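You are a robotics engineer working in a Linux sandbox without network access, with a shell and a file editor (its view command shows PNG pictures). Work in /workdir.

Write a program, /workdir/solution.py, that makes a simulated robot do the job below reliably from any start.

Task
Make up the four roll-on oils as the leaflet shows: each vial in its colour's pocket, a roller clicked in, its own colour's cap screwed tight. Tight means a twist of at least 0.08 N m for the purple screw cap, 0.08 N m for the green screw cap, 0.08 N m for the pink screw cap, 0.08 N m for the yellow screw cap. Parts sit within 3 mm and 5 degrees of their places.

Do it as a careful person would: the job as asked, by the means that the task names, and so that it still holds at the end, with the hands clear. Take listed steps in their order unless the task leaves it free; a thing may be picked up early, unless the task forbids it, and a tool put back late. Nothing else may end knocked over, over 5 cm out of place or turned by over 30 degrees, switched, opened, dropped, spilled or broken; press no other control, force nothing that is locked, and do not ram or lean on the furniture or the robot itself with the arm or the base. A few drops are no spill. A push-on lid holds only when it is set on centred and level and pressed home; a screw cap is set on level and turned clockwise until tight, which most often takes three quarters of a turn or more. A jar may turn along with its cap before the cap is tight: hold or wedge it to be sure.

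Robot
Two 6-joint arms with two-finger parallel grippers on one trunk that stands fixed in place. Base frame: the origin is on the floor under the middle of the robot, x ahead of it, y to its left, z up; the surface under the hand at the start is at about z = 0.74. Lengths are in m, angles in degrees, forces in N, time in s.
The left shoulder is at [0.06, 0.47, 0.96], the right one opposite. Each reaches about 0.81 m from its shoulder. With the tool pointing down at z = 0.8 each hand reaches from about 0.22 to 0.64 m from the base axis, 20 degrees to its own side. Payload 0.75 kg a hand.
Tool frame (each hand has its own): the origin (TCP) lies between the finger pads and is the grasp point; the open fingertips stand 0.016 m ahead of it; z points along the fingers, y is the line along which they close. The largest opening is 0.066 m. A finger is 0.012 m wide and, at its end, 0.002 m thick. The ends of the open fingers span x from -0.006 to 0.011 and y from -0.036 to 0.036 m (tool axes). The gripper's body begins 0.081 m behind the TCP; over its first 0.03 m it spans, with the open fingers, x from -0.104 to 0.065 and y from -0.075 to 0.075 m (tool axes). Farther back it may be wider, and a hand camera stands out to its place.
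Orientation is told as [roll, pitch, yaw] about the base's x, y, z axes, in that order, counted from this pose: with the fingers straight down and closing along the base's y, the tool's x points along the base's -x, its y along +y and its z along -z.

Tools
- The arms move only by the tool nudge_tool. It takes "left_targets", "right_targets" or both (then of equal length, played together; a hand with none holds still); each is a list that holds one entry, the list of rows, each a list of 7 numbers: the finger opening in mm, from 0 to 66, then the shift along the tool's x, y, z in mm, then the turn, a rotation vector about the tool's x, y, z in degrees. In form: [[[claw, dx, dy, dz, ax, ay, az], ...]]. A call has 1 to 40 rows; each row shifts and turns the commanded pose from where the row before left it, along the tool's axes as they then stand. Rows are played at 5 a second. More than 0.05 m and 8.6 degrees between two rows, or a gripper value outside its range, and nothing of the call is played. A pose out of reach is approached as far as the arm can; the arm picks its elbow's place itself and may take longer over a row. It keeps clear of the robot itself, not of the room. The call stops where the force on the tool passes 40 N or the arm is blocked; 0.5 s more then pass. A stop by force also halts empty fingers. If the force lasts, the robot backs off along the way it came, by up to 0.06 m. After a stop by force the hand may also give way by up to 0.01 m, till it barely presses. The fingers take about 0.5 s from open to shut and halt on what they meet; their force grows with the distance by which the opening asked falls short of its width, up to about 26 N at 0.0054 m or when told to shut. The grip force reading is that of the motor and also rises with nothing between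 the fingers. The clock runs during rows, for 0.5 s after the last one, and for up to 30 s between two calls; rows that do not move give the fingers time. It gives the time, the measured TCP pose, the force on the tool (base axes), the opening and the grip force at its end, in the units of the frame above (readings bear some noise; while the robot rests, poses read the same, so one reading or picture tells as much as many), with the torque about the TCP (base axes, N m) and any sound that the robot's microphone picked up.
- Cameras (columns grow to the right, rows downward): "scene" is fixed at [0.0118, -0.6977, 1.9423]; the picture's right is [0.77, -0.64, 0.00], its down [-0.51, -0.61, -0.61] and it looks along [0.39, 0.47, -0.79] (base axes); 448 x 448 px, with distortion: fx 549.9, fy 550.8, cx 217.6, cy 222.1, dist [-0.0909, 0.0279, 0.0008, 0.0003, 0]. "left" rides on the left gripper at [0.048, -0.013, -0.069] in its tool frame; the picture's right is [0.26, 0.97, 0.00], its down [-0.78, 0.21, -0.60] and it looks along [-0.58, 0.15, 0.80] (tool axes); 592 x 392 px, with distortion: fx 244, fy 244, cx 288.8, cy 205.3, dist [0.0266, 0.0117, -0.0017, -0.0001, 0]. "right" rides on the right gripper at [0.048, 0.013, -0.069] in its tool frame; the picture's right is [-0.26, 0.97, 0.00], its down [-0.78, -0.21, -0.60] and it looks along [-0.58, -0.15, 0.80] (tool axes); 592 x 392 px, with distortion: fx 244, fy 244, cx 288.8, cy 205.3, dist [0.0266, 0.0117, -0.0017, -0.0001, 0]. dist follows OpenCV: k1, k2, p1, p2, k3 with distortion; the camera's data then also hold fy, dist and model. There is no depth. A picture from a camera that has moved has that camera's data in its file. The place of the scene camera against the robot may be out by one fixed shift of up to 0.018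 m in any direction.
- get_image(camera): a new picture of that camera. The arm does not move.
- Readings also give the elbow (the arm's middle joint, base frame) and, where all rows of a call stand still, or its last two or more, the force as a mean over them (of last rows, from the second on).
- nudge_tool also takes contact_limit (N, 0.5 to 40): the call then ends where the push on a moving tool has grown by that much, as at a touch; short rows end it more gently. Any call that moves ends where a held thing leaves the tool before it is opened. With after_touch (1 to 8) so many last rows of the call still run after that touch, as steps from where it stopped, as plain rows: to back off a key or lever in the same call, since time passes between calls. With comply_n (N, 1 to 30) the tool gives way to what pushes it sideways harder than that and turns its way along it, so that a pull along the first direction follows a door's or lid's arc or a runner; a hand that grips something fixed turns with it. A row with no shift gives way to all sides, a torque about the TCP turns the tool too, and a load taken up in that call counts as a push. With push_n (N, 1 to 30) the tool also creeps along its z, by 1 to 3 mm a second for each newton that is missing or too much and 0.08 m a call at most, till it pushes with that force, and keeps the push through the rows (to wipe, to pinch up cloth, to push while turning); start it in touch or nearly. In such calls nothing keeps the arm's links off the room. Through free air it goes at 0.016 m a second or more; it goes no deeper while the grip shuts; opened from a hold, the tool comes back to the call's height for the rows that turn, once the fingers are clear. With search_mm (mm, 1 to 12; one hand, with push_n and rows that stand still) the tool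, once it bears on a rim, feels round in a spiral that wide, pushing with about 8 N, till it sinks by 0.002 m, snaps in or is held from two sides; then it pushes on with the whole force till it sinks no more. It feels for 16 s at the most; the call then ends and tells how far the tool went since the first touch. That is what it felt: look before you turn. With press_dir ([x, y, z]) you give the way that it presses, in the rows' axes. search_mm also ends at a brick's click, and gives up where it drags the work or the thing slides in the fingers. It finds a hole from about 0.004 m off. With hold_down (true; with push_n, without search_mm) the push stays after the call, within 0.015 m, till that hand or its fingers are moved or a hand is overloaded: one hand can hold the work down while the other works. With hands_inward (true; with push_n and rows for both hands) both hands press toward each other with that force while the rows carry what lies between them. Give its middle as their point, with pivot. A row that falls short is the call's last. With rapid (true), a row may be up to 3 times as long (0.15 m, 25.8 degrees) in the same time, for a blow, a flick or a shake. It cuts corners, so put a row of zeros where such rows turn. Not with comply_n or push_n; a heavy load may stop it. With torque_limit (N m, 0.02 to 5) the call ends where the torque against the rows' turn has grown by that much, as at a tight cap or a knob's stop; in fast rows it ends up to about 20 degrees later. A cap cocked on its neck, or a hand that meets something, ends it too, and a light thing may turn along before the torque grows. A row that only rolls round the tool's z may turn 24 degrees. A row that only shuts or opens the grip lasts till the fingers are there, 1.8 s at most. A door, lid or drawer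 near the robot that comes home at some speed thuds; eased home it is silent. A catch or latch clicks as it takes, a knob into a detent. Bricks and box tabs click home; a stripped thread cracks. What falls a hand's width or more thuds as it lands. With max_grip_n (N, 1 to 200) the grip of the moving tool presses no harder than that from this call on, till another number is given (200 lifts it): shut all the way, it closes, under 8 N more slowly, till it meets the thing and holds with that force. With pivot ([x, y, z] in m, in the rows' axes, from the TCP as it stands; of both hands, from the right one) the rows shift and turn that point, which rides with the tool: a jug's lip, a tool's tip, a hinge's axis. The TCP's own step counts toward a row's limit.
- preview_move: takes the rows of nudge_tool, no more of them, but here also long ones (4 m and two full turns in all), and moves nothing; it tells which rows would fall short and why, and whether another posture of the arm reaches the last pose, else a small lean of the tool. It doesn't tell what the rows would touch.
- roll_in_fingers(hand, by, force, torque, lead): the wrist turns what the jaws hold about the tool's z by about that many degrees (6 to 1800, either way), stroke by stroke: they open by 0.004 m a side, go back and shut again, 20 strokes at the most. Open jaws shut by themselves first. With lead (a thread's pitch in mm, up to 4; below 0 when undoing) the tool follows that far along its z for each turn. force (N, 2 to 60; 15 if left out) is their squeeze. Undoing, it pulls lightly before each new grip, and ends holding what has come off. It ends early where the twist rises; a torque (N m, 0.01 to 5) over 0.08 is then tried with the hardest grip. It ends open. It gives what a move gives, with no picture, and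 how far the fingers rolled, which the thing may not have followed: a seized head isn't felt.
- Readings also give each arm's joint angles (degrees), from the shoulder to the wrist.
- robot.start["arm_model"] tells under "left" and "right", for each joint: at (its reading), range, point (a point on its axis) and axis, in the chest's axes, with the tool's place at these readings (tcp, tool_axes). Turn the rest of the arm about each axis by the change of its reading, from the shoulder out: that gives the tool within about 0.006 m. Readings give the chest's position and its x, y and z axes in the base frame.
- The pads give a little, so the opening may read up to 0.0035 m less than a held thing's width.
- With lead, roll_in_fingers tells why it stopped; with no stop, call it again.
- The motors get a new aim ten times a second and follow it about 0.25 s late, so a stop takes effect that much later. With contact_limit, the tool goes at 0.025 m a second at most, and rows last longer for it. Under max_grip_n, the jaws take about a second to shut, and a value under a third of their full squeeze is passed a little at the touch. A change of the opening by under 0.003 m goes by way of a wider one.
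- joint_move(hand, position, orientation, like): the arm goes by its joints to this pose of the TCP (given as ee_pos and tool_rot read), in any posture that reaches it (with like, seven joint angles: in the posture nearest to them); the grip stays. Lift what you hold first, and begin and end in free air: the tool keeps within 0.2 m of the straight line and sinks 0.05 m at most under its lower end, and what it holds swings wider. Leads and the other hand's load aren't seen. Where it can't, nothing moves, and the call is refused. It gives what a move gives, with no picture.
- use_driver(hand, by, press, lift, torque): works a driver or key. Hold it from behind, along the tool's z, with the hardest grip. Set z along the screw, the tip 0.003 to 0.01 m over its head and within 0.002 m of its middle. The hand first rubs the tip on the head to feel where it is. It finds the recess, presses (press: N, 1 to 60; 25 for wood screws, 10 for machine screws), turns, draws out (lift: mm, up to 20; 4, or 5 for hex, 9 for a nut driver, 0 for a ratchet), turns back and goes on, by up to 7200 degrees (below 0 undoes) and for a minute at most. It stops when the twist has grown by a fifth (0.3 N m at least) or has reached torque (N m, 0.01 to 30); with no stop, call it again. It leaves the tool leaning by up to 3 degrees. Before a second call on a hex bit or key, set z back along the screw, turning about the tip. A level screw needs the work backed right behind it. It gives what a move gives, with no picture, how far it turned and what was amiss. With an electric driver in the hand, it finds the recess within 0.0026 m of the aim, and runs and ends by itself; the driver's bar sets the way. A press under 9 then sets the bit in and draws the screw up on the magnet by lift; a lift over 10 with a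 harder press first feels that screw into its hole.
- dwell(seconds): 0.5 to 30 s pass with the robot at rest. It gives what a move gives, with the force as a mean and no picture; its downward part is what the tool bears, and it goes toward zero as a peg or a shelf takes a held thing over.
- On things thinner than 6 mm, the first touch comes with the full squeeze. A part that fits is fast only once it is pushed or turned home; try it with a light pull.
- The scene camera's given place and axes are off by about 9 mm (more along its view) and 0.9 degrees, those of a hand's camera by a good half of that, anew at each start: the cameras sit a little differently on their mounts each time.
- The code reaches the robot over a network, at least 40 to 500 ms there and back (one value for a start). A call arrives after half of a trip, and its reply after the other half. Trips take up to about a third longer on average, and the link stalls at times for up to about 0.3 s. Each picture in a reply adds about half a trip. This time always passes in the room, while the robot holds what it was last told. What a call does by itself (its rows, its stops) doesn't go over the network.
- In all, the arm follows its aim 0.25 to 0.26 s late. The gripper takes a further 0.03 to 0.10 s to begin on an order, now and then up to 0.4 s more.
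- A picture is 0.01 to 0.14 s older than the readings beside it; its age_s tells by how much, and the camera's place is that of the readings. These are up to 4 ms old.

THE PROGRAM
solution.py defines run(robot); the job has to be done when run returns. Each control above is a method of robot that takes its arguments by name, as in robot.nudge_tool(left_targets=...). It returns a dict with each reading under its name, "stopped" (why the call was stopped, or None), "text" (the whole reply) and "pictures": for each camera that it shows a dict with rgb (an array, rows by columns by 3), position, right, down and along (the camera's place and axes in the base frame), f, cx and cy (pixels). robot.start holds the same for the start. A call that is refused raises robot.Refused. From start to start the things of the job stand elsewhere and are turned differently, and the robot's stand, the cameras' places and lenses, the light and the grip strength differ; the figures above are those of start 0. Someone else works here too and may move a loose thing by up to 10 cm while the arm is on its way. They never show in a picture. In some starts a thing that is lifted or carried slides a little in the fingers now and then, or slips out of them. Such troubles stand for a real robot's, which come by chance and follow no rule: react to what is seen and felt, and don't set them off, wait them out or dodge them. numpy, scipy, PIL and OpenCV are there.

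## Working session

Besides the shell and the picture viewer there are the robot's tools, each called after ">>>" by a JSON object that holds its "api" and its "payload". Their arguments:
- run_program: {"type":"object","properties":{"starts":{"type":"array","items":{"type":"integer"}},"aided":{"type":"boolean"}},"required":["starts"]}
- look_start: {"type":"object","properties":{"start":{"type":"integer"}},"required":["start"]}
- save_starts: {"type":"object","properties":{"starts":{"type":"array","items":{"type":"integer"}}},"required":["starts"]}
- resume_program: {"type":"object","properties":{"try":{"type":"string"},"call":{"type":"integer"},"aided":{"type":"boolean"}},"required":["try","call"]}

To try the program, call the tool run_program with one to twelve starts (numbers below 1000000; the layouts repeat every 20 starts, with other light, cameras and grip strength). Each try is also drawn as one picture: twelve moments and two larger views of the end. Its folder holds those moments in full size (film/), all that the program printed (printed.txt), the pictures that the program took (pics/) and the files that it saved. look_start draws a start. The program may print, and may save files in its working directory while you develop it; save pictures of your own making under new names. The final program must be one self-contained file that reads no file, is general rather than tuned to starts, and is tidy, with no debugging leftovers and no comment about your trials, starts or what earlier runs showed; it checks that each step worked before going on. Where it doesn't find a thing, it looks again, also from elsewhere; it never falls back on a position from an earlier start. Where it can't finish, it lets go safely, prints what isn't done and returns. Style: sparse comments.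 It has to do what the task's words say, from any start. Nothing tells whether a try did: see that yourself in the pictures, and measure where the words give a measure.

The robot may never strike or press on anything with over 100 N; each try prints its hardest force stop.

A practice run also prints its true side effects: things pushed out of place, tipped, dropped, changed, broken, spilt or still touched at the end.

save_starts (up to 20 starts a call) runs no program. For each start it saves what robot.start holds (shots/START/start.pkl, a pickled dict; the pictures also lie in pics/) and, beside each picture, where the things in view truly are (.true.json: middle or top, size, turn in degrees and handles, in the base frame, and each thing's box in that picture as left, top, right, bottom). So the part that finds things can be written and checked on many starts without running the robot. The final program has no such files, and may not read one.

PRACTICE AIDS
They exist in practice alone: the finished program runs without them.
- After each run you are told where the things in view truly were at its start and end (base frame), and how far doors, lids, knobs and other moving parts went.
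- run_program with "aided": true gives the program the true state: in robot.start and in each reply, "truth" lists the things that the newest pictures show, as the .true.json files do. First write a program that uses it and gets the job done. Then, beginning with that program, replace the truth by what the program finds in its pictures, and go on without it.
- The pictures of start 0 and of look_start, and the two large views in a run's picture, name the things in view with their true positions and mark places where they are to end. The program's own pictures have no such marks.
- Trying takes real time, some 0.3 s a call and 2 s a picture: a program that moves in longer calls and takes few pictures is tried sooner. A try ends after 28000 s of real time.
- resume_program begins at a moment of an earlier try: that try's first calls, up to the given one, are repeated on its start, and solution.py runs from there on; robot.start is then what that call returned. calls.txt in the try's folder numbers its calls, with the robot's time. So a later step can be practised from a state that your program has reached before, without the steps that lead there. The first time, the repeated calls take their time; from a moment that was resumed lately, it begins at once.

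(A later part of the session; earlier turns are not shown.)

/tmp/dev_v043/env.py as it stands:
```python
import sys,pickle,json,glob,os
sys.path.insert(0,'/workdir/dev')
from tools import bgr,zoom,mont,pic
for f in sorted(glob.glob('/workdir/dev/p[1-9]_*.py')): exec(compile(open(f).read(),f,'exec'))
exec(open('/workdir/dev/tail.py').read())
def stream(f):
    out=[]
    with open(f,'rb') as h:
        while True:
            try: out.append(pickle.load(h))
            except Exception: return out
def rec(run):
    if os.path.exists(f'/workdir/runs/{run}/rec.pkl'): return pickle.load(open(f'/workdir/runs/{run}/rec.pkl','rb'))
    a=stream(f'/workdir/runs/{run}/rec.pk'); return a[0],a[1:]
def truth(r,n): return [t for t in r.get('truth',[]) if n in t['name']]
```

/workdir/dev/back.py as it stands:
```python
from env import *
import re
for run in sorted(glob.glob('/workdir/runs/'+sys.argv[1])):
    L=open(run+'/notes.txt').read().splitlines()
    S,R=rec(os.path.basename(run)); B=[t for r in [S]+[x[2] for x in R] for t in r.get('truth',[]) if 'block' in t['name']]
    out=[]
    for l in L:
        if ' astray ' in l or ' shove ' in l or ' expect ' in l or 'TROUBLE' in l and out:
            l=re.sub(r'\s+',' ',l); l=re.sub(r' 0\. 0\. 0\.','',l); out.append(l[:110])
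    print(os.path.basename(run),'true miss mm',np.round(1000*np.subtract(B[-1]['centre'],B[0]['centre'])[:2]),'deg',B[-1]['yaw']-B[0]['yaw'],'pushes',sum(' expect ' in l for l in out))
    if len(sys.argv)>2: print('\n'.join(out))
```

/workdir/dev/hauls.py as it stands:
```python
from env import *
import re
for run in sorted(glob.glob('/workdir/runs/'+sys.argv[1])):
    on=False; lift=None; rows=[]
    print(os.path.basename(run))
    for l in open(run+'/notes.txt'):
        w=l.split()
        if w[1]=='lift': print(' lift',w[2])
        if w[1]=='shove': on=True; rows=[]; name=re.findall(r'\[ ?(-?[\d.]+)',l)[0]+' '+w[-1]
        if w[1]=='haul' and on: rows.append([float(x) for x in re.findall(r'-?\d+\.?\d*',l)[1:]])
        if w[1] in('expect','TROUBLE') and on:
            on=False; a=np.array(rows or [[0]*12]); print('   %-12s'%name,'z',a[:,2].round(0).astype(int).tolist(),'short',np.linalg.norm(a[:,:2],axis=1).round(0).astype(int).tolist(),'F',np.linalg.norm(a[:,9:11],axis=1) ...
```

>>> {"api": "run_program", "payload": {"starts": [200,201,202,203,204,205,206,207,208,209,210,211], "aided": true}}

```text
start 200: the program ran to its end; ended at 1464 s after 719 calls; force stops 0; side effects: none; picture: runs/052_start200/film.png
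truly, at the start (base frame, m): slate filling block middle [0.577, -0.021, 0.754], turned -112.0 degrees; lavender oil vial middle [0.607, 0.205, 0.784], turned -99.0 degrees; mint oil vial middle [0.542, 0.306, 0.784], turned -99.0 degrees; rose oil vial middle [0.621, 0.294, 0.784], turned -99.0 degrees; lemon oil vial middle [0.528, 0.217, 0.784], turned -99.0 degrees; roller ball middle [0.611, -0.321, 0.764], turned -84.0 degrees; purple screw cap middle [0.542, -0.43, 0.763], turned -84.0 degrees; roller ball middle [0.617, -0.371, 0.764], turned -84.0 degrees; green screw cap middle [0.532, -0.327, 0.763], turned -84.0 degrees; roller ball middle [0.622, -0.421, 0.764], turned -84.0 degrees; pink screw cap middle [0.547, -0.482, 0.763], turned -84.0 degrees; roller ball middle [0.627, -0.471, 0.764], turned -84.0 degrees; yellow screw cap middle [0.537, -0.378, 0.763], turned -84.0 degrees; roller board middle [0.569, -0.401, 0.751], turned -84.0 degrees
truly, at the end (base frame, m): slate filling block middle [0.576, -0.023, 0.754], turned -106.0 degrees; lavender oil vial middle [0.606, 0.052, 0.788], turned -106.0 degrees; mint oil vial middle [0.591, 0.0, 0.788], turned -106.0 degrees; rose oil vial middle [0.576, -0.051, 0.788], turned -107.0 degrees; lemon oil vial middle [0.561, -0.102, 0.788], turned -106.0 degrees; roller ball middle [0.561, -0.102, 0.827], turned -4.0 degrees; purple screw cap middle [0.606, 0.052, 0.828], turned 6.0 degrees; roller ball middle [0.591, 0.0, 0.827], turned -3.0 degrees; green screw cap middle [0.591, 0.0, 0.828], turned -8.0 degrees; roller ball middle [0.606, 0.052, 0.827], turned 0.0 degrees; pink screw cap middle [0.576, -0.051, 0.828], turned 9.0 degrees; yellow screw cap middle [0.561, -0.102, 0.828], turned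 9.0 degrees; oil bottle board middle [0.564, 0.257, 0.744], turned -99.0 degrees; roller board middle [0.57, -0.401, 0.751], turned -84.0 degrees
the cap is no longer where it was

start 201: the program ran to its end; ended at 1379 s after 747 calls; force stops 0; side effects: none; picture: runs/052_start201/film.png
truly, at the start (base frame, m): slate filling block middle [0.589, -0.055, 0.754], turned -64.0 degrees; lavender oil vial middle [0.628, 0.213, 0.784], turned -89.0 degrees; mint oil vial middle [0.547, 0.302, 0.784], turned -89.0 degrees; rose oil vial middle [0.627, 0.303, 0.784], turned -89.0 degrees; lemon oil vial middle [0.548, 0.212, 0.784], turned -89.0 degrees; roller ball middle [0.616, -0.323, 0.764], turned -101.0 degrees; purple screw cap middle [0.519, -0.407, 0.763], turned -101.0 degrees; roller ball middle [0.607, -0.372, 0.764], turned -101.0 degrees; green screw cap middle [0.538, -0.305, 0.763], turned -101.0 degrees; roller ball middle [0.598, -0.421, 0.764], turned -101.0 degrees; pink screw cap middle [0.509, -0.458, 0.763], turned -101.0 degrees; roller ball middle [0.588, -0.471, 0.764], turned -101.0 degrees; yellow screw cap middle [0.529, -0.356, 0.763], turned -101.0 degrees; roller board middle [0.553, -0.387, 0.751], turned -101.0 degrees
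truly, at the end (base frame, m): slate filling block middle [0.581, -0.047, 0.754], turned -62.0 degrees; lavender oil vial middle [0.55, 0.028, 0.788], turned -62.0 degrees; mint oil vial middle [0.575, -0.02, 0.788], turned -62.0 degrees; rose oil vial middle [0.6, -0.067, 0.788], turned -62.0 degrees; lemon oil vial middle [0.625, -0.115, 0.788], turned -62.0 degrees; roller ball middle [0.625, -0.115, 0.827], turned 34.0 degrees; purple screw cap middle [0.55, 0.028, 0.828], turned 34.0 degrees; roller ball middle [0.6, -0.067, 0.827], turned 41.0 degrees; green screw cap middle [0.575, -0.02, 0.828], turned 44.0 degrees; roller ball middle [0.575, -0.02, 0.827], turned 38.0 degrees; roller ball middle [0.55, 0.028, 0.827], turned 41.0 degrees; yellow screw cap middle [0.625, -0.115, 0.828], turned 40.0 degrees; roller board middle [0.554, -0.387, 0.751], turned -101.0 degrees; oil bottle board middle [0.577, 0.257, 0.744], turned -89.0 degrees
the vial has slid in the fingers

start 202: the program ran to its end; ended at 1271 s after 714 calls; force stops 0; side effects: none; picture: runs/052_start202/film.png
truly, at the start (base frame, m): slate filling block middle [0.548, -0.01, 0.754], turned -68.0 degrees; lavender oil vial middle [0.615, 0.218, 0.784], turned -85.0 degrees; mint oil vial middle [0.528, 0.301, 0.784], turned -85.0 degrees; rose oil vial middle [0.608, 0.308, 0.784], turned -85.0 degrees; lemon oil vial middle [0.535, 0.212, 0.784], turned -85.0 degrees; roller ball middle [0.629, -0.316, 0.764], turned -101.0 degrees; purple screw cap middle [0.531, -0.399, 0.763], turned -101.0 degrees; roller ball middle [0.62, -0.365, 0.764], turned -101.0 degrees; green screw cap middle [0.551, -0.297, 0.763], turned -101.0 degrees; roller ball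 middle [0.61, -0.414, 0.764], turned -101.0 degrees; pink screw cap middle [0.521, -0.45, 0.763], turned -101.0 degrees; roller ball middle [0.6, -0.463, 0.764], turned -101.0 degrees; yellow screw cap middle [0.541, -0.348, 0.763], turned -101.0 degrees; roller board middle [0.566, -0.38, 0.751], turned -101.0 degrees; oil bottle board middle [0.562, 0.259, 0.744], turned -85.0 degrees
truly, at the end (base frame, m): slate filling block middle [0.545, -0.006, 0.754], turned -66.0 degrees; lavender oil vial middle [0.519, 0.071, 0.788], turned -66.0 degrees; mint oil vial middle [0.541, 0.022, 0.788], turned -66.0 degrees; rose oil vial middle [0.563, -0.027, 0.788], turned -66.0 degrees; lemon oil vial middle [0.585, -0.076, 0.788], turned -66.0 degrees; roller ball middle [0.585, -0.076, 0.827], turned 18.0 degrees; purple screw cap middle [0.519, 0.071, 0.828], turned 20.0 degrees; roller ball middle [0.563, -0.027, 0.827], turned 20.0 degrees; green screw cap middle [0.541, 0.022, 0.828], turned 15.0 degrees; roller ball middle [0.541, 0.022, 0.827], turned 23.0 degrees; pink screw cap middle [0.563, -0.027, 0.828], turned 30.0 degrees; roller board middle [0.566, -0.379, 0.751], turned -101.0 degrees; oil bottle board middle [0.562, 0.259, 0.744], turned -85.0 degrees

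start 203: the program ran to its end; ended at 1373 s after 703 calls; force stops 0; side effects: none; picture: runs/052_start203/film.png
truly, at the start (base frame, m): slate filling block middle [0.585, -0.022, 0.754], turned -86.0 degrees; lavender oil vial middle [0.624, 0.198, 0.784], turned -92.0 degrees; mint oil vial middle [0.548, 0.291, 0.784], turned -92.0 degrees; rose oil vial middle [0.628, 0.288, 0.784], turned -92.0 degrees; lemon oil vial middle [0.544, 0.201, 0.784], turned -92.0 degrees; roller ball middle [0.608, -0.314, 0.764], turned -90.0 degrees; purple screw cap middle [0.528, -0.414, 0.763], turned -90.0 degrees; roller ball middle [0.608, -0.364, 0.764], turned -90.0 degrees; green screw cap middle [0.528, -0.31, 0.763], turned -90.0 degrees; roller ball middle [0.608, -0.414, 0.764], turned -90.0 degrees; pink screw cap middle [0.528, -0.466, 0.763], turned -90.0 degrees; roller ball middle [0.608, -0.464, 0.764], turned -90.0 degrees; yellow screw cap middle [0.528, -0.362, 0.763], turned -90.0 degrees; roller board middle [0.558, -0.389, 0.751], turned -90.0 degrees; oil bottle board middle [0.576, 0.245, 0.744], turned -92.0 degrees
truly, at the end (base frame, m): slate filling block middle [0.565, -0.019, 0.754], turned -78.0 degrees; lavender oil vial middle [0.556, 0.061, 0.788], turned -78.0 degrees; mint oil vial middle [0.567, 0.008, 0.788], turned -78.0 degrees; rose oil vial middle [0.577, -0.044, 0.788], turned -78.0 degrees; lemon oil vial middle [0.588, -0.097, 0.788], turned -78.0 degrees; roller ball middle [0.588, -0.097, 0.827], turned 33.0 degrees; purple screw cap middle [0.556, 0.061, 0.828], turned 25.0 degrees; roller ball middle [0.577, -0.044, 0.827], turned 31.0 degrees; green screw cap middle [0.567, 0.008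, 0.828], turned 32.0 degrees; roller ball middle [0.567, 0.008, 0.827], turned 33.0 degrees; pink screw cap middle [0.577, -0.044, 0.828], turned 39.0 degrees; roller ball middle [0.556, 0.061, 0.827], turned 35.0 degrees; yellow screw cap middle [0.588, -0.097, 0.828], turned 37.0 degrees; roller board middle [0.559, -0.388, 0.751], turned -91.0 degrees; oil bottle board middle [0.576, 0.245, 0.744], turned -92.0 degrees
the cap is no longer where it was

start 204: the program ran to its end; ended at 1425 s after 701 calls; force stops 0; side effects: none; picture: runs/052_start204/film.png
truly, at the start (base frame, m): slate filling block middle [0.615, -0.093, 0.754], turned -89.0 degrees; lavender oil vial middle [0.614, 0.215, 0.784], turned -82.0 degrees; mint oil vial middle [0.522, 0.293, 0.784], turned -82.0 degrees; rose oil vial middle [0.602, 0.305, 0.784], turned -82.0 degrees; lemon oil vial middle [0.535, 0.204, 0.784], turned -82.0 degrees; roller ball middle [0.586, -0.312, 0.764], turned -76.0 degrees; purple screw cap middle [0.532, -0.429, 0.763], turned -76.0 degrees; roller ball middle [0.598, -0.361, 0.764], turned -76.0 degrees; green screw cap middle [0.508, -0.328, 0.763], turned -76.0 degrees; roller ball middle [0.61, -0.409, 0.764], turned -76.0 degrees; pink screw cap middle [0.544, -0.479, 0.763], turned -76.0 degrees; roller ball middle [0.621, -0.458, 0.764], turned -76.0 degrees; yellow screw cap middle [0.52, -0.378, 0.763], turned -76.0 degrees; roller board middle [0.555, -0.397, 0.751], turned -76.0 degrees; oil bottle board middle [0.558, 0.253, 0.744], turned -82.0 degrees
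truly, at the end (base frame, m): slate filling block middle [0.604, -0.077, 0.754], turned -92.0 degrees; lavender oil vial middle [0.615, 0.003, 0.788], turned -92.0 degrees; mint oil vial middle [0.613, -0.051, 0.788], turned -92.0 degrees; rose oil vial middle [0.611, -0.104, 0.788], turned -92.0 degrees; lemon oil vial middle [0.609, -0.158, 0.788], turned -92.0 degrees; roller ball middle [0.613, -0.051, 0.827], turned 17.0 degrees; purple screw cap middle [0.615, 0.003, 0.828], turned 35.0 degrees; roller ball middle [0.615, 0.003, 0.827], turned 21.0 degrees; green screw cap middle [0.613, -0.051, 0.828], turned 19.0 degrees; roller ball middle [0.611, -0.104, 0.827], turned 32.0 degrees; pink screw cap middle [0.611, -0.104, 0.828], turned 38.0 degrees; roller ball middle [0.609, -0.158, 0.827], turned 37.0 degrees; yellow screw cap middle [0.609, -0.158, 0.828], turned 29.0 degrees; roller board middle [0.556, -0.396, 0.751], turned -76.0 degrees; oil bottle board middle [0.558, 0.253, 0.744], turned -82.0 degrees

start 205: the program ran to its end; ended at 1267 s after 683 calls; force stops 0; side effects: none; picture: runs/052_start205/film.png
truly, at the start (base frame, m): slate filling block middle [0.544, -0.045, 0.754], turned -67.0 degrees; lavender oil vial middle [0.603, 0.214, 0.784], turned -92.0 degrees; mint oil vial middle [0.527, 0.308, 0.784], turned -92.0 degrees; rose oil vial middle [0.607, 0.304, 0.784], turned -92.0 degrees; lemon oil vial middle [0.523, 0.218, 0.784], turned -92.0 degrees; roller ball middle [0.615, -0.315, 0.764], turned -90.0 degrees; purple screw cap middle [0.535, -0.416, 0.763], turned -90.0 degrees; roller ball middle [0.615, -0.365, 0.764], turned -90.0 degrees; green screw cap middle [0.535, -0.312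, 0.763], turned -90.0 degrees; roller ball middle [0.615, -0.415, 0.764], turned -90.0 degrees; pink screw cap middle [0.535, -0.468, 0.763], turned -90.0 degrees; roller ball middle [0.615, -0.465, 0.764], turned -90.0 degrees; yellow screw cap middle [0.535, -0.364, 0.763], turned -90.0 degrees; oil bottle board middle [0.555, 0.261, 0.744], turned -92.0 degrees; roller board middle [0.565, -0.39, 0.751], turned -90.0 degrees
truly, at the end (base frame, m): slate filling block middle [0.548, -0.05, 0.754], turned -71.0 degrees; lavender oil vial middle [0.529, 0.029, 0.788], turned -71.0 degrees; mint oil vial middle [0.547, -0.022, 0.788], turned -71.0 degrees; rose oil vial middle [0.564, -0.072, 0.788], turned -71.0 degrees; lemon oil vial middle [0.581, -0.123, 0.788], turned -71.0 degrees; roller ball middle [0.581, -0.123, 0.827], turned 25.0 degrees; purple screw cap middle [0.529, 0.029, 0.828], turned 30.0 degrees; roller ball middle [0.564, -0.072, 0.827], turned 26.0 degrees; green screw cap middle [0.547, -0.022, 0.828], turned 21.0 degrees; roller ball middle [0.547, -0.022, 0.827], turned 30.0 degrees; pink screw cap middle [0.564, -0.072, 0.828], turned 42.0 degrees; roller ball middle [0.529, 0.029, 0.827], turned 34.0 degrees; yellow screw cap middle [0.581, -0.123, 0.828], turned 29.0 degrees; oil bottle board middle [0.555, 0.261, 0.744], turned -92.0 degrees; roller board middle [0.566, -0.39, 0.751], turned -90.0 degrees

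start 206: the program ran to its end; ended at 1323 s after 701 calls; force stops 0; side effects: none; picture: runs/052_start206/film.png
truly, at the start (base frame, m): slate filling block middle [0.601, -0.034, 0.754], turned -95.0 degrees; lavender oil vial middle [0.617, 0.193, 0.784], turned -90.0 degrees; mint oil vial middle [0.537, 0.283, 0.784], turned -90.0 degrees; rose oil vial middle [0.617, 0.283, 0.784], turned -90.0 degrees; lemon oil vial middle [0.537, 0.193, 0.784], turned -90.0 degrees; roller ball middle [0.633, -0.322, 0.764], turned -98.0 degrees; purple screw cap middle [0.539, -0.411, 0.763], turned -98.0 degrees; roller ball middle [0.626, -0.372, 0.764], turned -98.0 degrees; green screw cap middle [0.554, -0.308, 0.763], turned -98.0 degrees; roller ball middle [0.619, -0.422, 0.764], turned -98.0 degrees; pink screw cap middle [0.532, -0.463, 0.763], turned -98.0 degrees; roller ball middle [0.612, -0.471, 0.764], turned -98.0 degrees; yellow screw cap middle [0.547, -0.36, 0.763], turned -98.0 degrees; roller board middle [0.573, -0.39, 0.751], turned -98.0 degrees; oil bottle board middle [0.567, 0.238, 0.744], turned -90.0 degrees
truly, at the end (base frame, m): slate filling block middle [0.583, -0.022, 0.754], turned -94.0 degrees; lavender oil vial middle [0.596, 0.058, 0.788], turned -94.0 degrees; mint oil vial middle [0.592, 0.004, 0.788], turned -94.0 degrees; rose oil vial middle [0.588, -0.049, 0.788], turned -94.0 degrees; lemon oil vial middle [0.584, -0.103, 0.788], turned -94.0 degrees; roller ball middle [0.584, -0.103, 0.827], turned 7.0 degrees; purple screw cap middle [0.596, 0.058, 0.828], turned 11.0 degrees; roller ball middle [0.588, -0.049, 0.827], turned 7.0 degrees; green screw cap middle [0.592, 0.004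, 0.828], turned 18.0 degrees; roller ball middle [0.592, 0.004, 0.827], turned 10.0 degrees; pink screw cap middle [0.588, -0.049, 0.828], turned 18.0 degrees; roller ball middle [0.596, 0.058, 0.827], turned 11.0 degrees; yellow screw cap middle [0.584, -0.103, 0.828], turned 14.0 degrees; roller board middle [0.574, -0.389, 0.751], turned -98.0 degrees; oil bottle board middle [0.567, 0.238, 0.744], turned -90.0 degrees

start 207: the program ran to its end; ended at 1320 s after 738 calls; force stops 0; side effects: none; picture: runs/052_start207/film.png
truly, at the start (base frame, m): slate filling block middle [0.598, -0.066, 0.754], turned -88.0 degrees; lavender oil vial middle [0.63, 0.215, 0.784], turned -81.0 degrees; mint oil vial middle [0.537, 0.292, 0.784], turned -81.0 degrees; rose oil vial middle [0.616, 0.304, 0.784], turned -81.0 degrees; lemon oil vial middle [0.551, 0.203, 0.784], turned -81.0 degrees; roller ball middle [0.617, -0.33, 0.764], turned -104.0 degrees; purple screw cap middle [0.514, -0.408, 0.763], turned -104.0 degrees; roller ball middle [0.604, -0.378, 0.764], turned -104.0 degrees; green screw cap middle [0.54, -0.307, 0.763], turned -104.0 degrees; roller ball middle [0.592, -0.427, 0.764], turned -104.0 degrees; pink screw cap middle [0.501, -0.458, 0.763], turned -104.0 degrees; roller ball middle [0.579, -0.475, 0.764], turned -104.0 degrees; yellow screw cap middle [0.527, -0.357, 0.763], turned -104.0 degrees; roller board middle [0.55, -0.39, 0.751], turned -104.0 degrees
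truly, at the end (base frame, m): slate filling block middle [0.619, -0.14, 0.754], turned -101.0 degrees; lavender oil vial middle [0.641, -0.062, 0.788], turned -101.0 degrees; mint oil vial middle [0.631, -0.115, 0.788], turned -101.0 degrees; rose oil vial middle [0.621, -0.167, 0.788], turned -101.0 degrees; lemon oil vial middle [0.611, -0.22, 0.788], turned -101.0 degrees; roller ball middle [0.611, -0.22, 0.827], turned -6.0 degrees; purple screw cap middle [0.641, -0.062, 0.828], turned -11.0 degrees; roller ball middle [0.621, -0.167, 0.827], turned -8.0 degrees; green screw cap middle [0.631, -0.115, 0.828], turned -19.0 degrees; roller ball middle [0.631, -0.115, 0.827], turned -3.0 degrees; pink screw cap middle [0.621, -0.167, 0.828], turned 3.0 degrees; roller ball middle [0.641, -0.062, 0.827], turned 0.0 degrees; yellow screw cap middle [0.611, -0.22, 0.828], turned -1.0 degrees; roller board middle [0.584, -0.389, 0.751], turned -120.0 degrees; oil bottle board middle [0.574, 0.252, 0.744], turned -81.0 degrees

start 208: the program ran to its end; ended at 1377 s after 727 calls; force stops 0; side effects: none; picture: runs/052_start208/film.png
truly, at the start (base frame, m): slate filling block middle [0.572, -0.056, 0.754], turned -82.0 degrees; lavender oil vial middle [0.615, 0.205, 0.784], turned -90.0 degrees; mint oil vial middle [0.535, 0.295, 0.784], turned -90.0 degrees; rose oil vial middle [0.615, 0.295, 0.784], turned -90.0 degrees; lemon oil vial middle [0.535, 0.205, 0.784], turned -90.0 degrees; roller ball middle [0.592, -0.317, 0.764], turned -83.0 degrees; purple screw cap middle [0.524, -0.426, 0.763], turned -83.0 degrees; roller ball middle [0.598, -0.367, 0.764], turned -83.0 degrees; green screw cap middle [0.512, -0.323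, 0.763], turned -83.0 degrees; roller ball middle [0.604, -0.416, 0.764], turned -83.0 degrees; pink screw cap middle [0.53, -0.478, 0.763], turned -83.0 degrees; roller ball middle [0.609, -0.466, 0.764], turned -83.0 degrees; yellow screw cap middle [0.518, -0.375, 0.763], turned -83.0 degrees; roller board middle [0.551, -0.397, 0.751], turned -83.0 degrees; oil bottle board middle [0.565, 0.25, 0.744], turned -90.0 degrees
truly, at the end (base frame, m): slate filling block middle [0.587, -0.062, 0.754], turned -94.0 degrees; lavender oil vial middle [0.601, 0.018, 0.788], turned -94.0 degrees; mint oil vial middle [0.596, -0.036, 0.788], turned -95.0 degrees; rose oil vial middle [0.592, -0.089, 0.788], turned -94.0 degrees; lemon oil vial middle [0.588, -0.143, 0.788], turned -95.0 degrees; roller ball middle [0.588, -0.143, 0.827], turned 21.0 degrees; purple screw cap middle [0.601, 0.018, 0.828], turned 26.0 degrees; roller ball middle [0.596, -0.036, 0.827], turned 19.0 degrees; green screw cap middle [0.596, -0.036, 0.828], turned 12.0 degrees; roller ball middle [0.601, 0.018, 0.827], turned 24.0 degrees; pink screw cap middle [0.592, -0.089, 0.828], turned 35.0 degrees; roller ball middle [0.592, -0.089, 0.827], turned 33.0 degrees; yellow screw cap middle [0.588, -0.143, 0.828], turned 31.0 degrees; roller board middle [0.551, -0.397, 0.751], turned -83.0 degrees; oil bottle board middle [0.565, 0.25, 0.744], turned -90.0 degrees

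start 209: the program ran to its end; ended at 1475 s after 723 calls; force stops 0; side effects: none; picture: runs/052_start209/film.png
truly, at the start (base frame, m): slate filling block middle [0.553, -0.09, 0.754], turned -80.0 degrees; lavender oil vial middle [0.615, 0.205, 0.784], turned -90.0 degrees; mint oil vial middle [0.535, 0.295, 0.784], turned -90.0 degrees; rose oil vial middle [0.615, 0.295, 0.784], turned -90.0 degrees; lemon oil vial middle [0.535, 0.205, 0.784], turned -90.0 degrees; roller ball middle [0.605, -0.328, 0.764], turned -94.0 degrees; purple screw cap middle [0.518, -0.423, 0.763], turned -94.0 degrees; roller ball middle [0.601, -0.378, 0.764], turned -94.0 degrees; green screw cap middle [0.525, -0.319, 0.763], turned -94.0 degrees; roller ball middle [0.598, -0.427, 0.764], turned -94.0 degrees; pink screw cap middle [0.514, -0.475, 0.763], turned -94.0 degrees; roller ball middle [0.594, -0.477, 0.764], turned -94.0 degrees; yellow screw cap middle [0.522, -0.371, 0.763], turned -94.0 degrees; roller board middle [0.55, -0.399, 0.751], turned -94.0 degrees
truly, at the end (base frame, m): slate filling block middle [0.544, -0.088, 0.754], turned -71.0 degrees; lavender oil vial middle [0.526, -0.009, 0.788], turned -71.0 degrees; mint oil vial middle [0.543, -0.06, 0.788], turned -72.0 degrees; rose oil vial middle [0.56, -0.111, 0.788], turned -71.0 degrees; lemon oil vial middle [0.577, -0.162, 0.788], turned -72.0 degrees; roller ball middle [0.577, -0.162, 0.827], turned 40.0 degrees; purple screw cap middle [0.526, -0.009, 0.828], turned 37.0 degrees; roller ball middle [0.56, -0.111, 0.827], turned 39.0 degrees; green screw cap middle [0.543, -0.06, 0.828], turned 30.0 degrees; roller ball middle [0.543, -0.06, 0.827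], turned 41.0 degrees; pink screw cap middle [0.56, -0.111, 0.828], turned 56.0 degrees; roller ball middle [0.526, -0.009, 0.827], turned 44.0 degrees; yellow screw cap middle [0.577, -0.162, 0.828], turned 40.0 degrees; roller board middle [0.55, -0.399, 0.751], turned -94.0 degrees; oil bottle board middle [0.565, 0.25, 0.744], turned -90.0 degrees

start 210: the program ran to its end; ended at 1468 s after 734 calls; force stops 0; side effects: none; picture: runs/052_start210/film.png
truly, at the start (base frame, m): slate filling block middle [0.543, -0.093, 0.754], turned -100.0 degrees; lavender oil vial middle [0.603, 0.2, 0.784], turned -93.0 degrees; mint oil vial middle [0.528, 0.294, 0.784], turned -93.0 degrees; rose oil vial middle [0.608, 0.29, 0.784], turned -93.0 degrees; lemon oil vial middle [0.523, 0.204, 0.784], turned -93.0 degrees; roller ball middle [0.601, -0.305, 0.764], turned -94.0 degrees; purple screw cap middle [0.514, -0.401, 0.763], turned -94.0 degrees; roller ball middle [0.597, -0.355, 0.764], turned -94.0 degrees; green screw cap middle [0.521, -0.297, 0.763], turned -94.0 degrees; roller ball middle [0.594, -0.405, 0.764], turned -94.0 degrees; pink screw cap middle [0.511, -0.453, 0.763], turned -94.0 degrees; roller ball middle [0.591, -0.455, 0.764], turned -94.0 degrees; yellow screw cap middle [0.518, -0.349, 0.763], turned -94.0 degrees; roller board middle [0.546, -0.377, 0.751], turned -94.0 degrees
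truly, at the end (base frame, m): slate filling block middle [0.537, -0.085, 0.754], turned -100.0 degrees; lavender oil vial middle [0.558, -0.007, 0.788], turned -100.0 degrees; mint oil vial middle [0.549, -0.06, 0.788], turned -100.0 degrees; rose oil vial middle [0.54, -0.113, 0.788], turned -100.0 degrees; lemon oil vial middle [0.53, -0.166, 0.788], turned -100.0 degrees; roller ball middle [0.53, -0.166, 0.827], turned 13.0 degrees; purple screw cap middle [0.558, -0.007, 0.828], turned 16.0 degrees; roller ball middle [0.54, -0.113, 0.827], turned 15.0 degrees; green screw cap middle [0.549, -0.06, 0.828], turned 7.0 degrees; roller ball middle [0.549, -0.06, 0.827], turned 14.0 degrees; pink screw cap middle [0.54, -0.113, 0.828], turned 23.0 degrees; roller ball middle [0.558, -0.007, 0.827], turned 16.0 degrees; yellow screw cap middle [0.53, -0.166, 0.828], turned 16.0 degrees; roller board middle [0.547, -0.377, 0.751], turned -94.0 degrees; oil bottle board middle [0.555, 0.248, 0.744], turned -93.0 degrees

start 211: the program ran to its end; ended at 1307 s after 696 calls; force stops 0; side effects: none; picture: runs/052_start211/film.png
truly, at the start (base frame, m): slate filling block middle [0.596, -0.031, 0.754], turned -78.0 degrees; lavender oil vial middle [0.613, 0.199, 0.784], turned -93.0 degrees; mint oil vial middle [0.538, 0.294, 0.784], turned -93.0 degrees; rose oil vial middle [0.618, 0.289, 0.784], turned -93.0 degrees; lemon oil vial middle [0.533, 0.204, 0.784], turned -93.0 degrees; roller ball middle [0.591, -0.308, 0.764], turned -82.0 degrees; purple screw cap middle [0.527, -0.419, 0.763], turned -82.0 degrees; roller ball middle [0.599, -0.357, 0.764], turned -82.0 degrees; green screw cap middle [0.512, -0.316,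 0.763], turned -82.0 degrees; roller ball middle [0.606, -0.407, 0.764], turned -82.0 degrees; pink screw cap middle [0.534, -0.471, 0.763], turned -82.0 degrees; roller ball middle [0.613, -0.456, 0.764], turned -82.0 degrees; yellow screw cap middle [0.519, -0.368, 0.763], turned -82.0 degrees; roller board middle [0.553, -0.389, 0.751], turned -82.0 degrees; oil bottle board middle [0.565, 0.247, 0.744], turned -93.0 degrees
truly, at the end (base frame, m): slate filling block middle [0.529, -0.028, 0.754], turned -82.0 degrees; lavender oil vial middle [0.525, 0.053, 0.788], turned -82.0 degrees; mint oil vial middle [0.532, 0.0, 0.788], turned -82.0 degrees; rose oil vial middle [0.54, -0.053, 0.788], turned -82.0 degrees; lemon oil vial middle [0.547, -0.106, 0.788], turned -82.0 degrees; roller ball middle [0.547, -0.106, 0.827], turned 26.0 degrees; purple screw cap middle [0.525, 0.053, 0.828], turned 29.0 degrees; roller ball middle [0.532, 0.0, 0.827], turned 24.0 degrees; green screw cap middle [0.532, 0.0, 0.828], turned 23.0 degrees; roller ball middle [0.525, 0.053, 0.827], turned 28.0 degrees; pink screw cap middle [0.54, -0.053, 0.828], turned 40.0 degrees; roller ball middle [0.54, -0.053, 0.827], turned 38.0 degrees; yellow screw cap middle [0.547, -0.106, 0.828], turned 29.0 degrees; roller board middle [0.553, -0.389, 0.751], turned -82.0 degrees; oil bottle board middle [0.565, 0.247, 0.744], turned -93.0 degrees
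```

```bash
cd /workdir/dev && python3 ends.py '052_*' ; python3 back.py '052_*'; python3 hauls.py '052_*'
```

```text
start200 pu d0.7 y0 t0 r39 c40|gr d0.8 y0 t0 r39 c40|pi d0.3 y-1 t0 r39 c40|ye d1.1 y0 t0 r39 c40 {'snap': 4} T 1 R 0
start201 pu d0.3 y0 t0 r39 c40|gr d0.7 y0 t0 r39 c40|pi d0.7 y0 t0 r39 c40|ye d1.1 y0 t0 r39 c40 {'snap': 4} T 1 R 0
start202 pu d0.4 y0 t0 r39 c40|gr d0.3 y0 t0 r39 c40|pi d0.5 y0 t0 r39 c40|ye d0.8 y0 t0 r39 c40 {'snap': 4} T 0 R 0
start203 pu d0.9 y0 t0 r39 c40|gr d1.1 y0 t0 r39 c40|pi d1.5 y0 t0 r39 c40|ye d1.7 y0 t0 r39 c40 {'snap': 4} T 1 R 0
start204 pu d0.7 y0 t0 r39 c40|gr d0.7 y0 t0 r39 c40|pi d0.3 y0 t0 r39 c40|ye d0.3 y0 t0 r39 c40 {'snap': 4} T 0 R 0
start205 pu d0.3 y0 t0 r39 c40|gr d0.3 y0 t0 r39 c40|pi d1.0 y0 t0 r39 c40|ye d1.4 y0 t0 r39 c40 {'snap': 4} T 0 R 0
start206 pu d0.7 y0 t0 r39 c40|gr d0.9 y0 t0 r39 c40|pi d1.2 y0 t0 r39 c40|ye d1.4 y0 t0 r39 c40 {'snap': 4} T 0 R 0
start207 pu d1.3 y0 t0 r39 c40|gr d1.0 y0 t0 r39 c40|pi d1.2 y0 t0 r39 c40|ye d1.1 y0 t0 r39 c40 {'snap': 4} T 0 R 0
start208 pu d0.4 y0 t0 r39 c40|gr d0.9 y-1 t0 r39 c40|pi d1.2 y0 t0 r39 c40|ye d1.4 y-1 t0 r39 c40 {'snap': 4} T 0 R 0
start209 pu d0.8 y0 t0 r39 c40|gr d0.3 y-1 t0 r39 c40|pi d0.4 y0 t0 r39 c40|ye d0.9 y-1 t0 r39 c40 {'snap': 4} T 0 R 0
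start210 pu d1.0 y0 t0 r39 c40|gr d0.6 y0 t0 r39 c40|pi d0.2 y0 t0 r39 c40|ye d0.8 y0 t0 r39 c40 {'snap': 4} T 0 R 0
start211 pu d0.7 y0 t0 r39 c40|gr d1.2 y0 t0 r39 c40|pi d0.9 y0 t0 r39 c40|ye d1.6 y0 t0 r39 c40 {'snap': 4} T 0 R 0
052_start200 true miss mm [-1. -2.] deg 6.0 pushes 5
052_start201 true miss mm [-8.  8.] deg 2.0 pushes 4
052_start202 true miss mm [-3.  4.] deg 2.0 pushes 4
052_start203 true miss mm [-20.   3.] deg 8.0 pushes 3
052_start204 true miss mm [-11.  16.] deg -3.0 pushes 5
052_start205 true miss mm [ 4. -5.] deg -4.0 pushes 5
052_start206 true miss mm [-18.  12.] deg 1.0 pushes 4
052_start207 true miss mm [ 21. -74.] deg -13.0 pushes 4
052_start208 true miss mm [15. -6.] deg -12.0 pushes 5
052_start209 true miss mm [-9.  2.] deg 9.0 pushes 3
052_start210 true miss mm [-6.  8.] deg 0.0 pushes 6
052_start211 true miss mm [-67.   3.] deg -4.0 pushes 4
052_start200
   0.01 0.03    z [-1, -3] short [11, 11] F [6, 6] Fz [-3, 0] 
   0.04 0.045   z [0, -1] short [10, 9] F [8, 6] Fz [3, 1] 
   0.04 0.15    z [-1, 0, -2, 0, -4, -4, -4] short [10, 6, 6, 6, 9, 8, 6] F [6, 7, 5, 8, 8, 9, 6] Fz [-1, 2, 2, 4, 3, 5, -2] 
   -0.04 0.12   z [-3, -4, -3, -4, -2] short [8, 9, 12, 14, 16] F [2, 5, 3, 7, 7] Fz [-1, -1, 0, -2, -2] 
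   0.11 0.09    z [-7, -7, -7, -7] short [10, 12, 12, 11] F [8, 8, 6, 8] Fz [-2, -3, -3, -1] 
052_start201
   0.04 0.075   z [0, -1, -3] short [9, 9, 6] F [5, 8, 6] Fz [-1, -3, -2] 
   0.04 0.135   z [-3, -3, -3, -2, -3, -3] short [7, 6, 7, 6, 8, 6] F [7, 8, 7, 9, 9, 8] Fz [1, 0, 3, 3, 0, 5] 
   0.01 0.12    z [-5, -5, -5, -6, -6] short [7, 8, 6, 5, 7] F [6, 7, 8, 7, 5] Fz [-1, -2, -3, -4, 2] 
   -0.08 0.09   z [-3, -2, -1, 0] short [3, 2, 4, 4] F [7, 4, 2, 1] Fz [-2, -2, 6, 0] 
052_start202
   0.04 0.06    z [-1, -2, -1] short [8, 8, 8] F [4, 6, 6] Fz [-3, 3, -1] 
   0.11 0.135   z [-7, -5, -6, -5, -6, -6] short [9, 8, 8, 7, 8, 8] F [9, 6, 8, 8, 9, 7] Fz [-2, -2, -1, -2, -1, -3] 
   0.04 0.135   z [-4, -5, -3, -3, -4, -2] short [14, 12, 12, 10, 9, 6] F [6, 6, 6, 7, 6, 7] Fz [-2, -2, 2, -1, 5, -3] 
   0.08 0.03    z [-4, -4] short [5, 4] F [7, 6] Fz [-1, -2] 
052_start203
   0.04 0.105   z [-1, -1, -1, -2, -3] short [9, 9, 8, 6, 7] F [5, 7, 5, 6, 8] Fz [-1, 0, -2, -3, -1] 
   0.11 0.135   z [-6, -5, -6, -7, -8, -8] short [8, 8, 9, 9, 9, 10] F [6, 6, 8, 8, 8, 8] Fz [-4, -2, -3, -4, 0, -3] 
   0.01 0.15    z [-7, -7, -4, -5, -5, -3, -3] short [16, 14, 14, 13, 12, 9, 8] F [7, 7, 9, 5, 7, 8, 8] Fz [1, 0, 0, -2, -2, -2, 1] 
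052_start204
   0.01 0.135   z [-2, -3, -4, -4, -4, -5] short [11, 10, 9, 10, 10, 9] F [7, 6, 5, 7, 6, 6] Fz [-2, -3, -3, -3, -3, -3] 
   0.01 0.15    z [-4, -6, -6, -7, -7, -7, -7] short [10, 10, 9, 9, 8, 9, 7] F [9, 8, 6, 7, 7, 6, 7] Fz [2, -2, -1, -2, -3, -2, -3] 
   0.11 0.03    z [-7, -6] short [18, 19] F [9, 6] Fz [-3, -3] 
   0.08 0.015   z [-4] short [4] F [7] Fz [-2] 
   -0.04 0.09   z [-5, -4, -4, -5] short [6, 8, 8, 9] F [5, 3, 5, 8] Fz [-2, -1, 2, 0] 
052_start205
   0.04 0.06    z [-1, -3, -3] short [10, 10, 9] F [6, 5, 7] Fz [-2, -2, 0] 
   0.11 0.075   z [-6, -7, -6] short [8, 8, 8] F [11, 7, 7] Fz [3, -5, -3] 
   0.08 0.105   z [-2, -2, -1, -1, -2] short [9, 9, 8, 9, 10] F [5, 5, 6, 9, 7] Fz [-1, -2, 3, 5, 2] 
   0.01 0.09    z [-5, -4, -5, -5] short [12, 10, 11, 8] F [9, 7, 9, 9] Fz [0, -1, 6, -2] 
   0.08 0.015   z [-3] short [5] F [4] Fz [-2] 
052_start206
   0.04 0.105   z [1, 0, 0, 0, -2] short [9, 9, 9, 9, 7] F [6, 6, 7, 6, 8] Fz [1, -2, 1, 4, 0] 
   0.11 0.105   z [-5, -5, -7, -8, -8] short [9, 9, 9, 9, 8] F [7, 9, 7, 8, 6] Fz [-3, -2, -4, 1, -3] 
   0.04 0.15    z [-3, -4, -1, -5, -5, -6, -6] short [10, 9, 9, 8, 7, 6, 5] F [6, 7, 8, 7, 7, 8, 2] Fz [0, -2, 2, 3, 0, 0, -2] 
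   -0.04 0.09   z [-5, -5, -5, -2] short [7, 8, 9, 16] F [3, 4, 3, 5] Fz [-2, -2, 0, -2] 
052_start207
   0.01 0.15    z [-1, -2, -4, -3, -4, -5, -4] short [10, 11, 9, 11, 9, 10, 7] F [6, 6, 8, 9, 8, 8, 7] Fz [-2, -3, -2, 6, -2, -3, -3] 
   0.04 0.09    z [-5, -5, -6, -6] short [8, 8, 7, 6] F [9, 7, 7, 6] Fz [4, -2, -3, -2] 
   -0.04 0.12   z [-4, -4, -4, -4, -3] short [6, 7, 9, 10, 12] F [5, 6, 6, 7, 7] Fz [-2, -2, -3, -2, 1] 
   0.01 0.045   z [-6, -5] short [12, 12] F [10, 12] Fz [-2, 5] 
052_start208
   0.01 0.09    z [-1, -2, -2, -3] short [11, 11, 11, 11] F [7, 6, 8, 8] Fz [2, -2, -1, -2] 
   0.11 0.12    z [-7, -6, -7, -7, -7] short [8, 8, 8, 9, 8] F [6, 9, 8, 8, 8] Fz [-2, -1, -3, 0, -3] 
   0.08 0.045   z [-1, -2] short [10, 8] F [7, 5] Fz [0, -2] 
   0.01 0.105   z [-4, -2, -6, -2, -3] short [10, 18, 14, 12, 18] F [5, 10, 9, 6, 7] Fz [-3, 5, 0, -2, -2] 
   0.08 0.045   z [-6, -3] short [10, 8] F [8, 8] Fz [0, 3] 
052_start209
   0.01 0.105   z [-2, -3, -4, -4, -4] short [12, 9, 10, 10, 10] F [6, 7, 7, 7, 7] Fz [-1, 1, 0, -2, -2] 
   0.11 0.105   z [-6, -6, -6, -6, -6] short [8, 9, 8, 8, 8] F [6, 7, 7, 6, 7] Fz [-3, -4, -1, -4, -4] 
   0.04 0.15    z [-6, -4, -3, -3, -4, -3, -3] short [10, 8, 10, 10, 8, 5, 5] F [8, 8, 8, 10, 6, 5, 4] Fz [-1, 0, 4, 3, 0, 2, -1] 
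052_start210
   0.08 0.06    z [2, 3, 2] short [6, 7, 7] F [5, 5, 5] Fz [2, -1, 0] 
   0.01 0.015   z [0] short [11] F [7] Fz [-2] 
   0.08 0.03    z [1, 1] short [7, 6] F [4, 4] Fz [-2, 0] 
   0.11 0.09    z [-6, -7, -7, -8] short [8, 8, 9, 9] F [8, 9, 9, 8] Fz [0, 4, -2, 0] 
   0.08 0.15    z [0, 1, 0, 0, 2, -3, -4] short [8, 9, 8, 6, 5, 7, 6] F [5, 5, 7, 6, 6, 7, 6] Fz [0, 2, 1, 2, 2, 1, 1] 
   -0.04 0.045  z [-4, -4] short [11, 13] F [6, 7] Fz [5, 3] 
052_start211
   0.04 0.045   z [0, 0] short [7, 7] F [4, 6] Fz [-2, 2] 
   0.01 0.015   z [-3] short [10] F [7] Fz [-3] 
   0.11 0.15    z [-7, -7, -8, -7, -7, -8, -8] short [7, 9, 8, 9, 8, 7, 8] F [4, 8, 7, 8, 7, 9, 7] Fz [-1, -3, -3, -3, -3, 5, -2] 
   0.08 0.15    z [-1, -1, -2, 0, -3, -3, -3] short [13, 11, 11, 10, 10, 8, 7] F [7, 6, 8, 7, 5, 7, 7] Fz [1, -1, 3, 0, -2, 0, 1] 
```

```bash
cd /workdir/runs && ls 052_start207 && grep -n "block at\|drag\|astray\|shove\|expect\|checkpoint" 052_start207/printed.txt | cut -c1-220; echo; grep -n "block at\|drag\|astray\|shove\|expect" 052_start211/printed.txt | cut -c1-220; cat ../dev/tail.py
```

```text
calls.txt
film
film.png
marks.pk
notes.txt
pics
printed.txt
rec.pk
solution.py
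states.pkl



# ---- debugging tail
import pickle, traceback, os, time as _time
np.set_printoptions(precision=2, suppress=True, linewidth=200)
class Stream(list):
    def __init__(s, name, text=False): s.name, s.text, s.live = name, text, False
    def append(s, x):
        list.append(s, x if not s.live or s.text else x[0])
        if s.live:
            with open(s.name, 'ab') as f: f.write((x + '\n').encode() if s.text else pickle.dumps(x))
REC, NOTES, MARKS = Stream('rec.pk'), Stream('notes.txt', True), Stream('marks.pk')
def show(g): return np.r_[g[:3] / MM, g[3:] / DEG].round(2)
def show3(g): return np.r_[g[:1] / MM, g[1:] / DEG].round(2)
def note(*a, level=1):
    if level > 5: return
    NOTES.append('%s%4d %s' % ('.' if level > 1 else ' ', BASE + len(REC), ' '.join(('%.4g' % x) if isinstance(x, float) else str(x) for x in a)))
def mark(view, title, items, mask):
    o = np.clip(view.image[:, :, ::-1], 0, 255).astype(np.uint8).copy()
    if mask is not None: o[(mask > 0) & (cv2.erode(mask, np.ones((3, 3))) == 0)] = (255, 255, 0)
    o = cv2.resize(o, None, fx=2, fy=2, interpolation=cv2.INTER_CUBIC)
    for sh, T in items:
        for q in view.project(apply(T, sh.edges(apply(inv(T), view.camera[:3, 3]))[:, :3])):
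            if abs(q).max() < 2000: cv2.circle(o, tuple(((q + .5) * 2 - .5).round().astype(int).tolist()), 1, (255, 0, 0), -1)
    MARKS.append(('m%04d_%d_%s.jpg' % (len(REC), len(MARKS), title.replace(' ', '_')), cv2.imencode('.jpg', o, [cv2.IMWRITE_JPEG_QUALITY, 80])[1].tobytes()))
def truths(arm, near=0.045):
    p = apply(arm.pose, Z * 0.02)
    return ' '.join('%s%s/%d/%d' % (t['name'][:8], [int(round(c * 1000)) for c in t['centre']], t['yaw'], t['tilt']) for t in arm.reply.get('truth', []) if np.linalg.norm((t['centre'] - p)[:2]) < near * 0.5 and 'board' not in t['name'] and 'block' not in t['name'])
STATES = {}
DOWN4 = pose(R=DOWN)
BASE = 0
def checkpoint(job, name):
    import copy
    arm = lambda a: {k: (dict(v.__dict__) if k == 'chain' else {x: y for x, y in v.items() if x != 'pictures'} if k == 'reply' else v) for k, v in a.__dict__.items() if k != 'robot'}
    STATES[name] = copy.deepcopy((BASE + len(REC), {k: v for k, v in job.__dict__.items() if k not in ('robot', 'left', 'right', 'working')} | {'working': job.working and job.working.side}, arm(job.left), arm(job.right)))
    if REC.live: pickle.dump(STATES, open('states.pkl', 'wb'))
    return name, BASE + len(REC)
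def restore(robot):
    global BASE
    import base64
    BASE, j, l, r = pickle.loads(base64.b64decode(STATE))
    job = Job.__new__(Job); job.__dict__.update(j); job.robot = robot
    for side, d in (('left', l), ('right', r)):
        a = Arm.__new__(Arm); a.__dict__.update(d); a.robot = robot
        a.chain = Chain.__new__(Chain); a.chain.__dict__.update(d['chain']); setattr(job, side, a)
    job.working = job.working and getattr(job, job.working)
    return job
class Recorder:
    def __init__(s, robot): s._r = robot; s.start = robot.start; s.Refused = robot.Refused
    def __getattr__(s, name):
        f = getattr(s._r, name)
        def call(**kw):
            r = f(**kw); REC.append((name, kw, r)); return r
        return call
_run = run
def run(robot):
    t0 = _time.time()
    REC.live = NOTES.live = MARKS.live = True
    open('rec.pk', 'wb').write(pickle.dumps(robot.start))
    try:
        (globals().get('experiment') or _run)(Recorder(robot))
    except Exception:
        note(traceback.format_exc()); print(traceback.format_exc()[-200:])
    finally:
```

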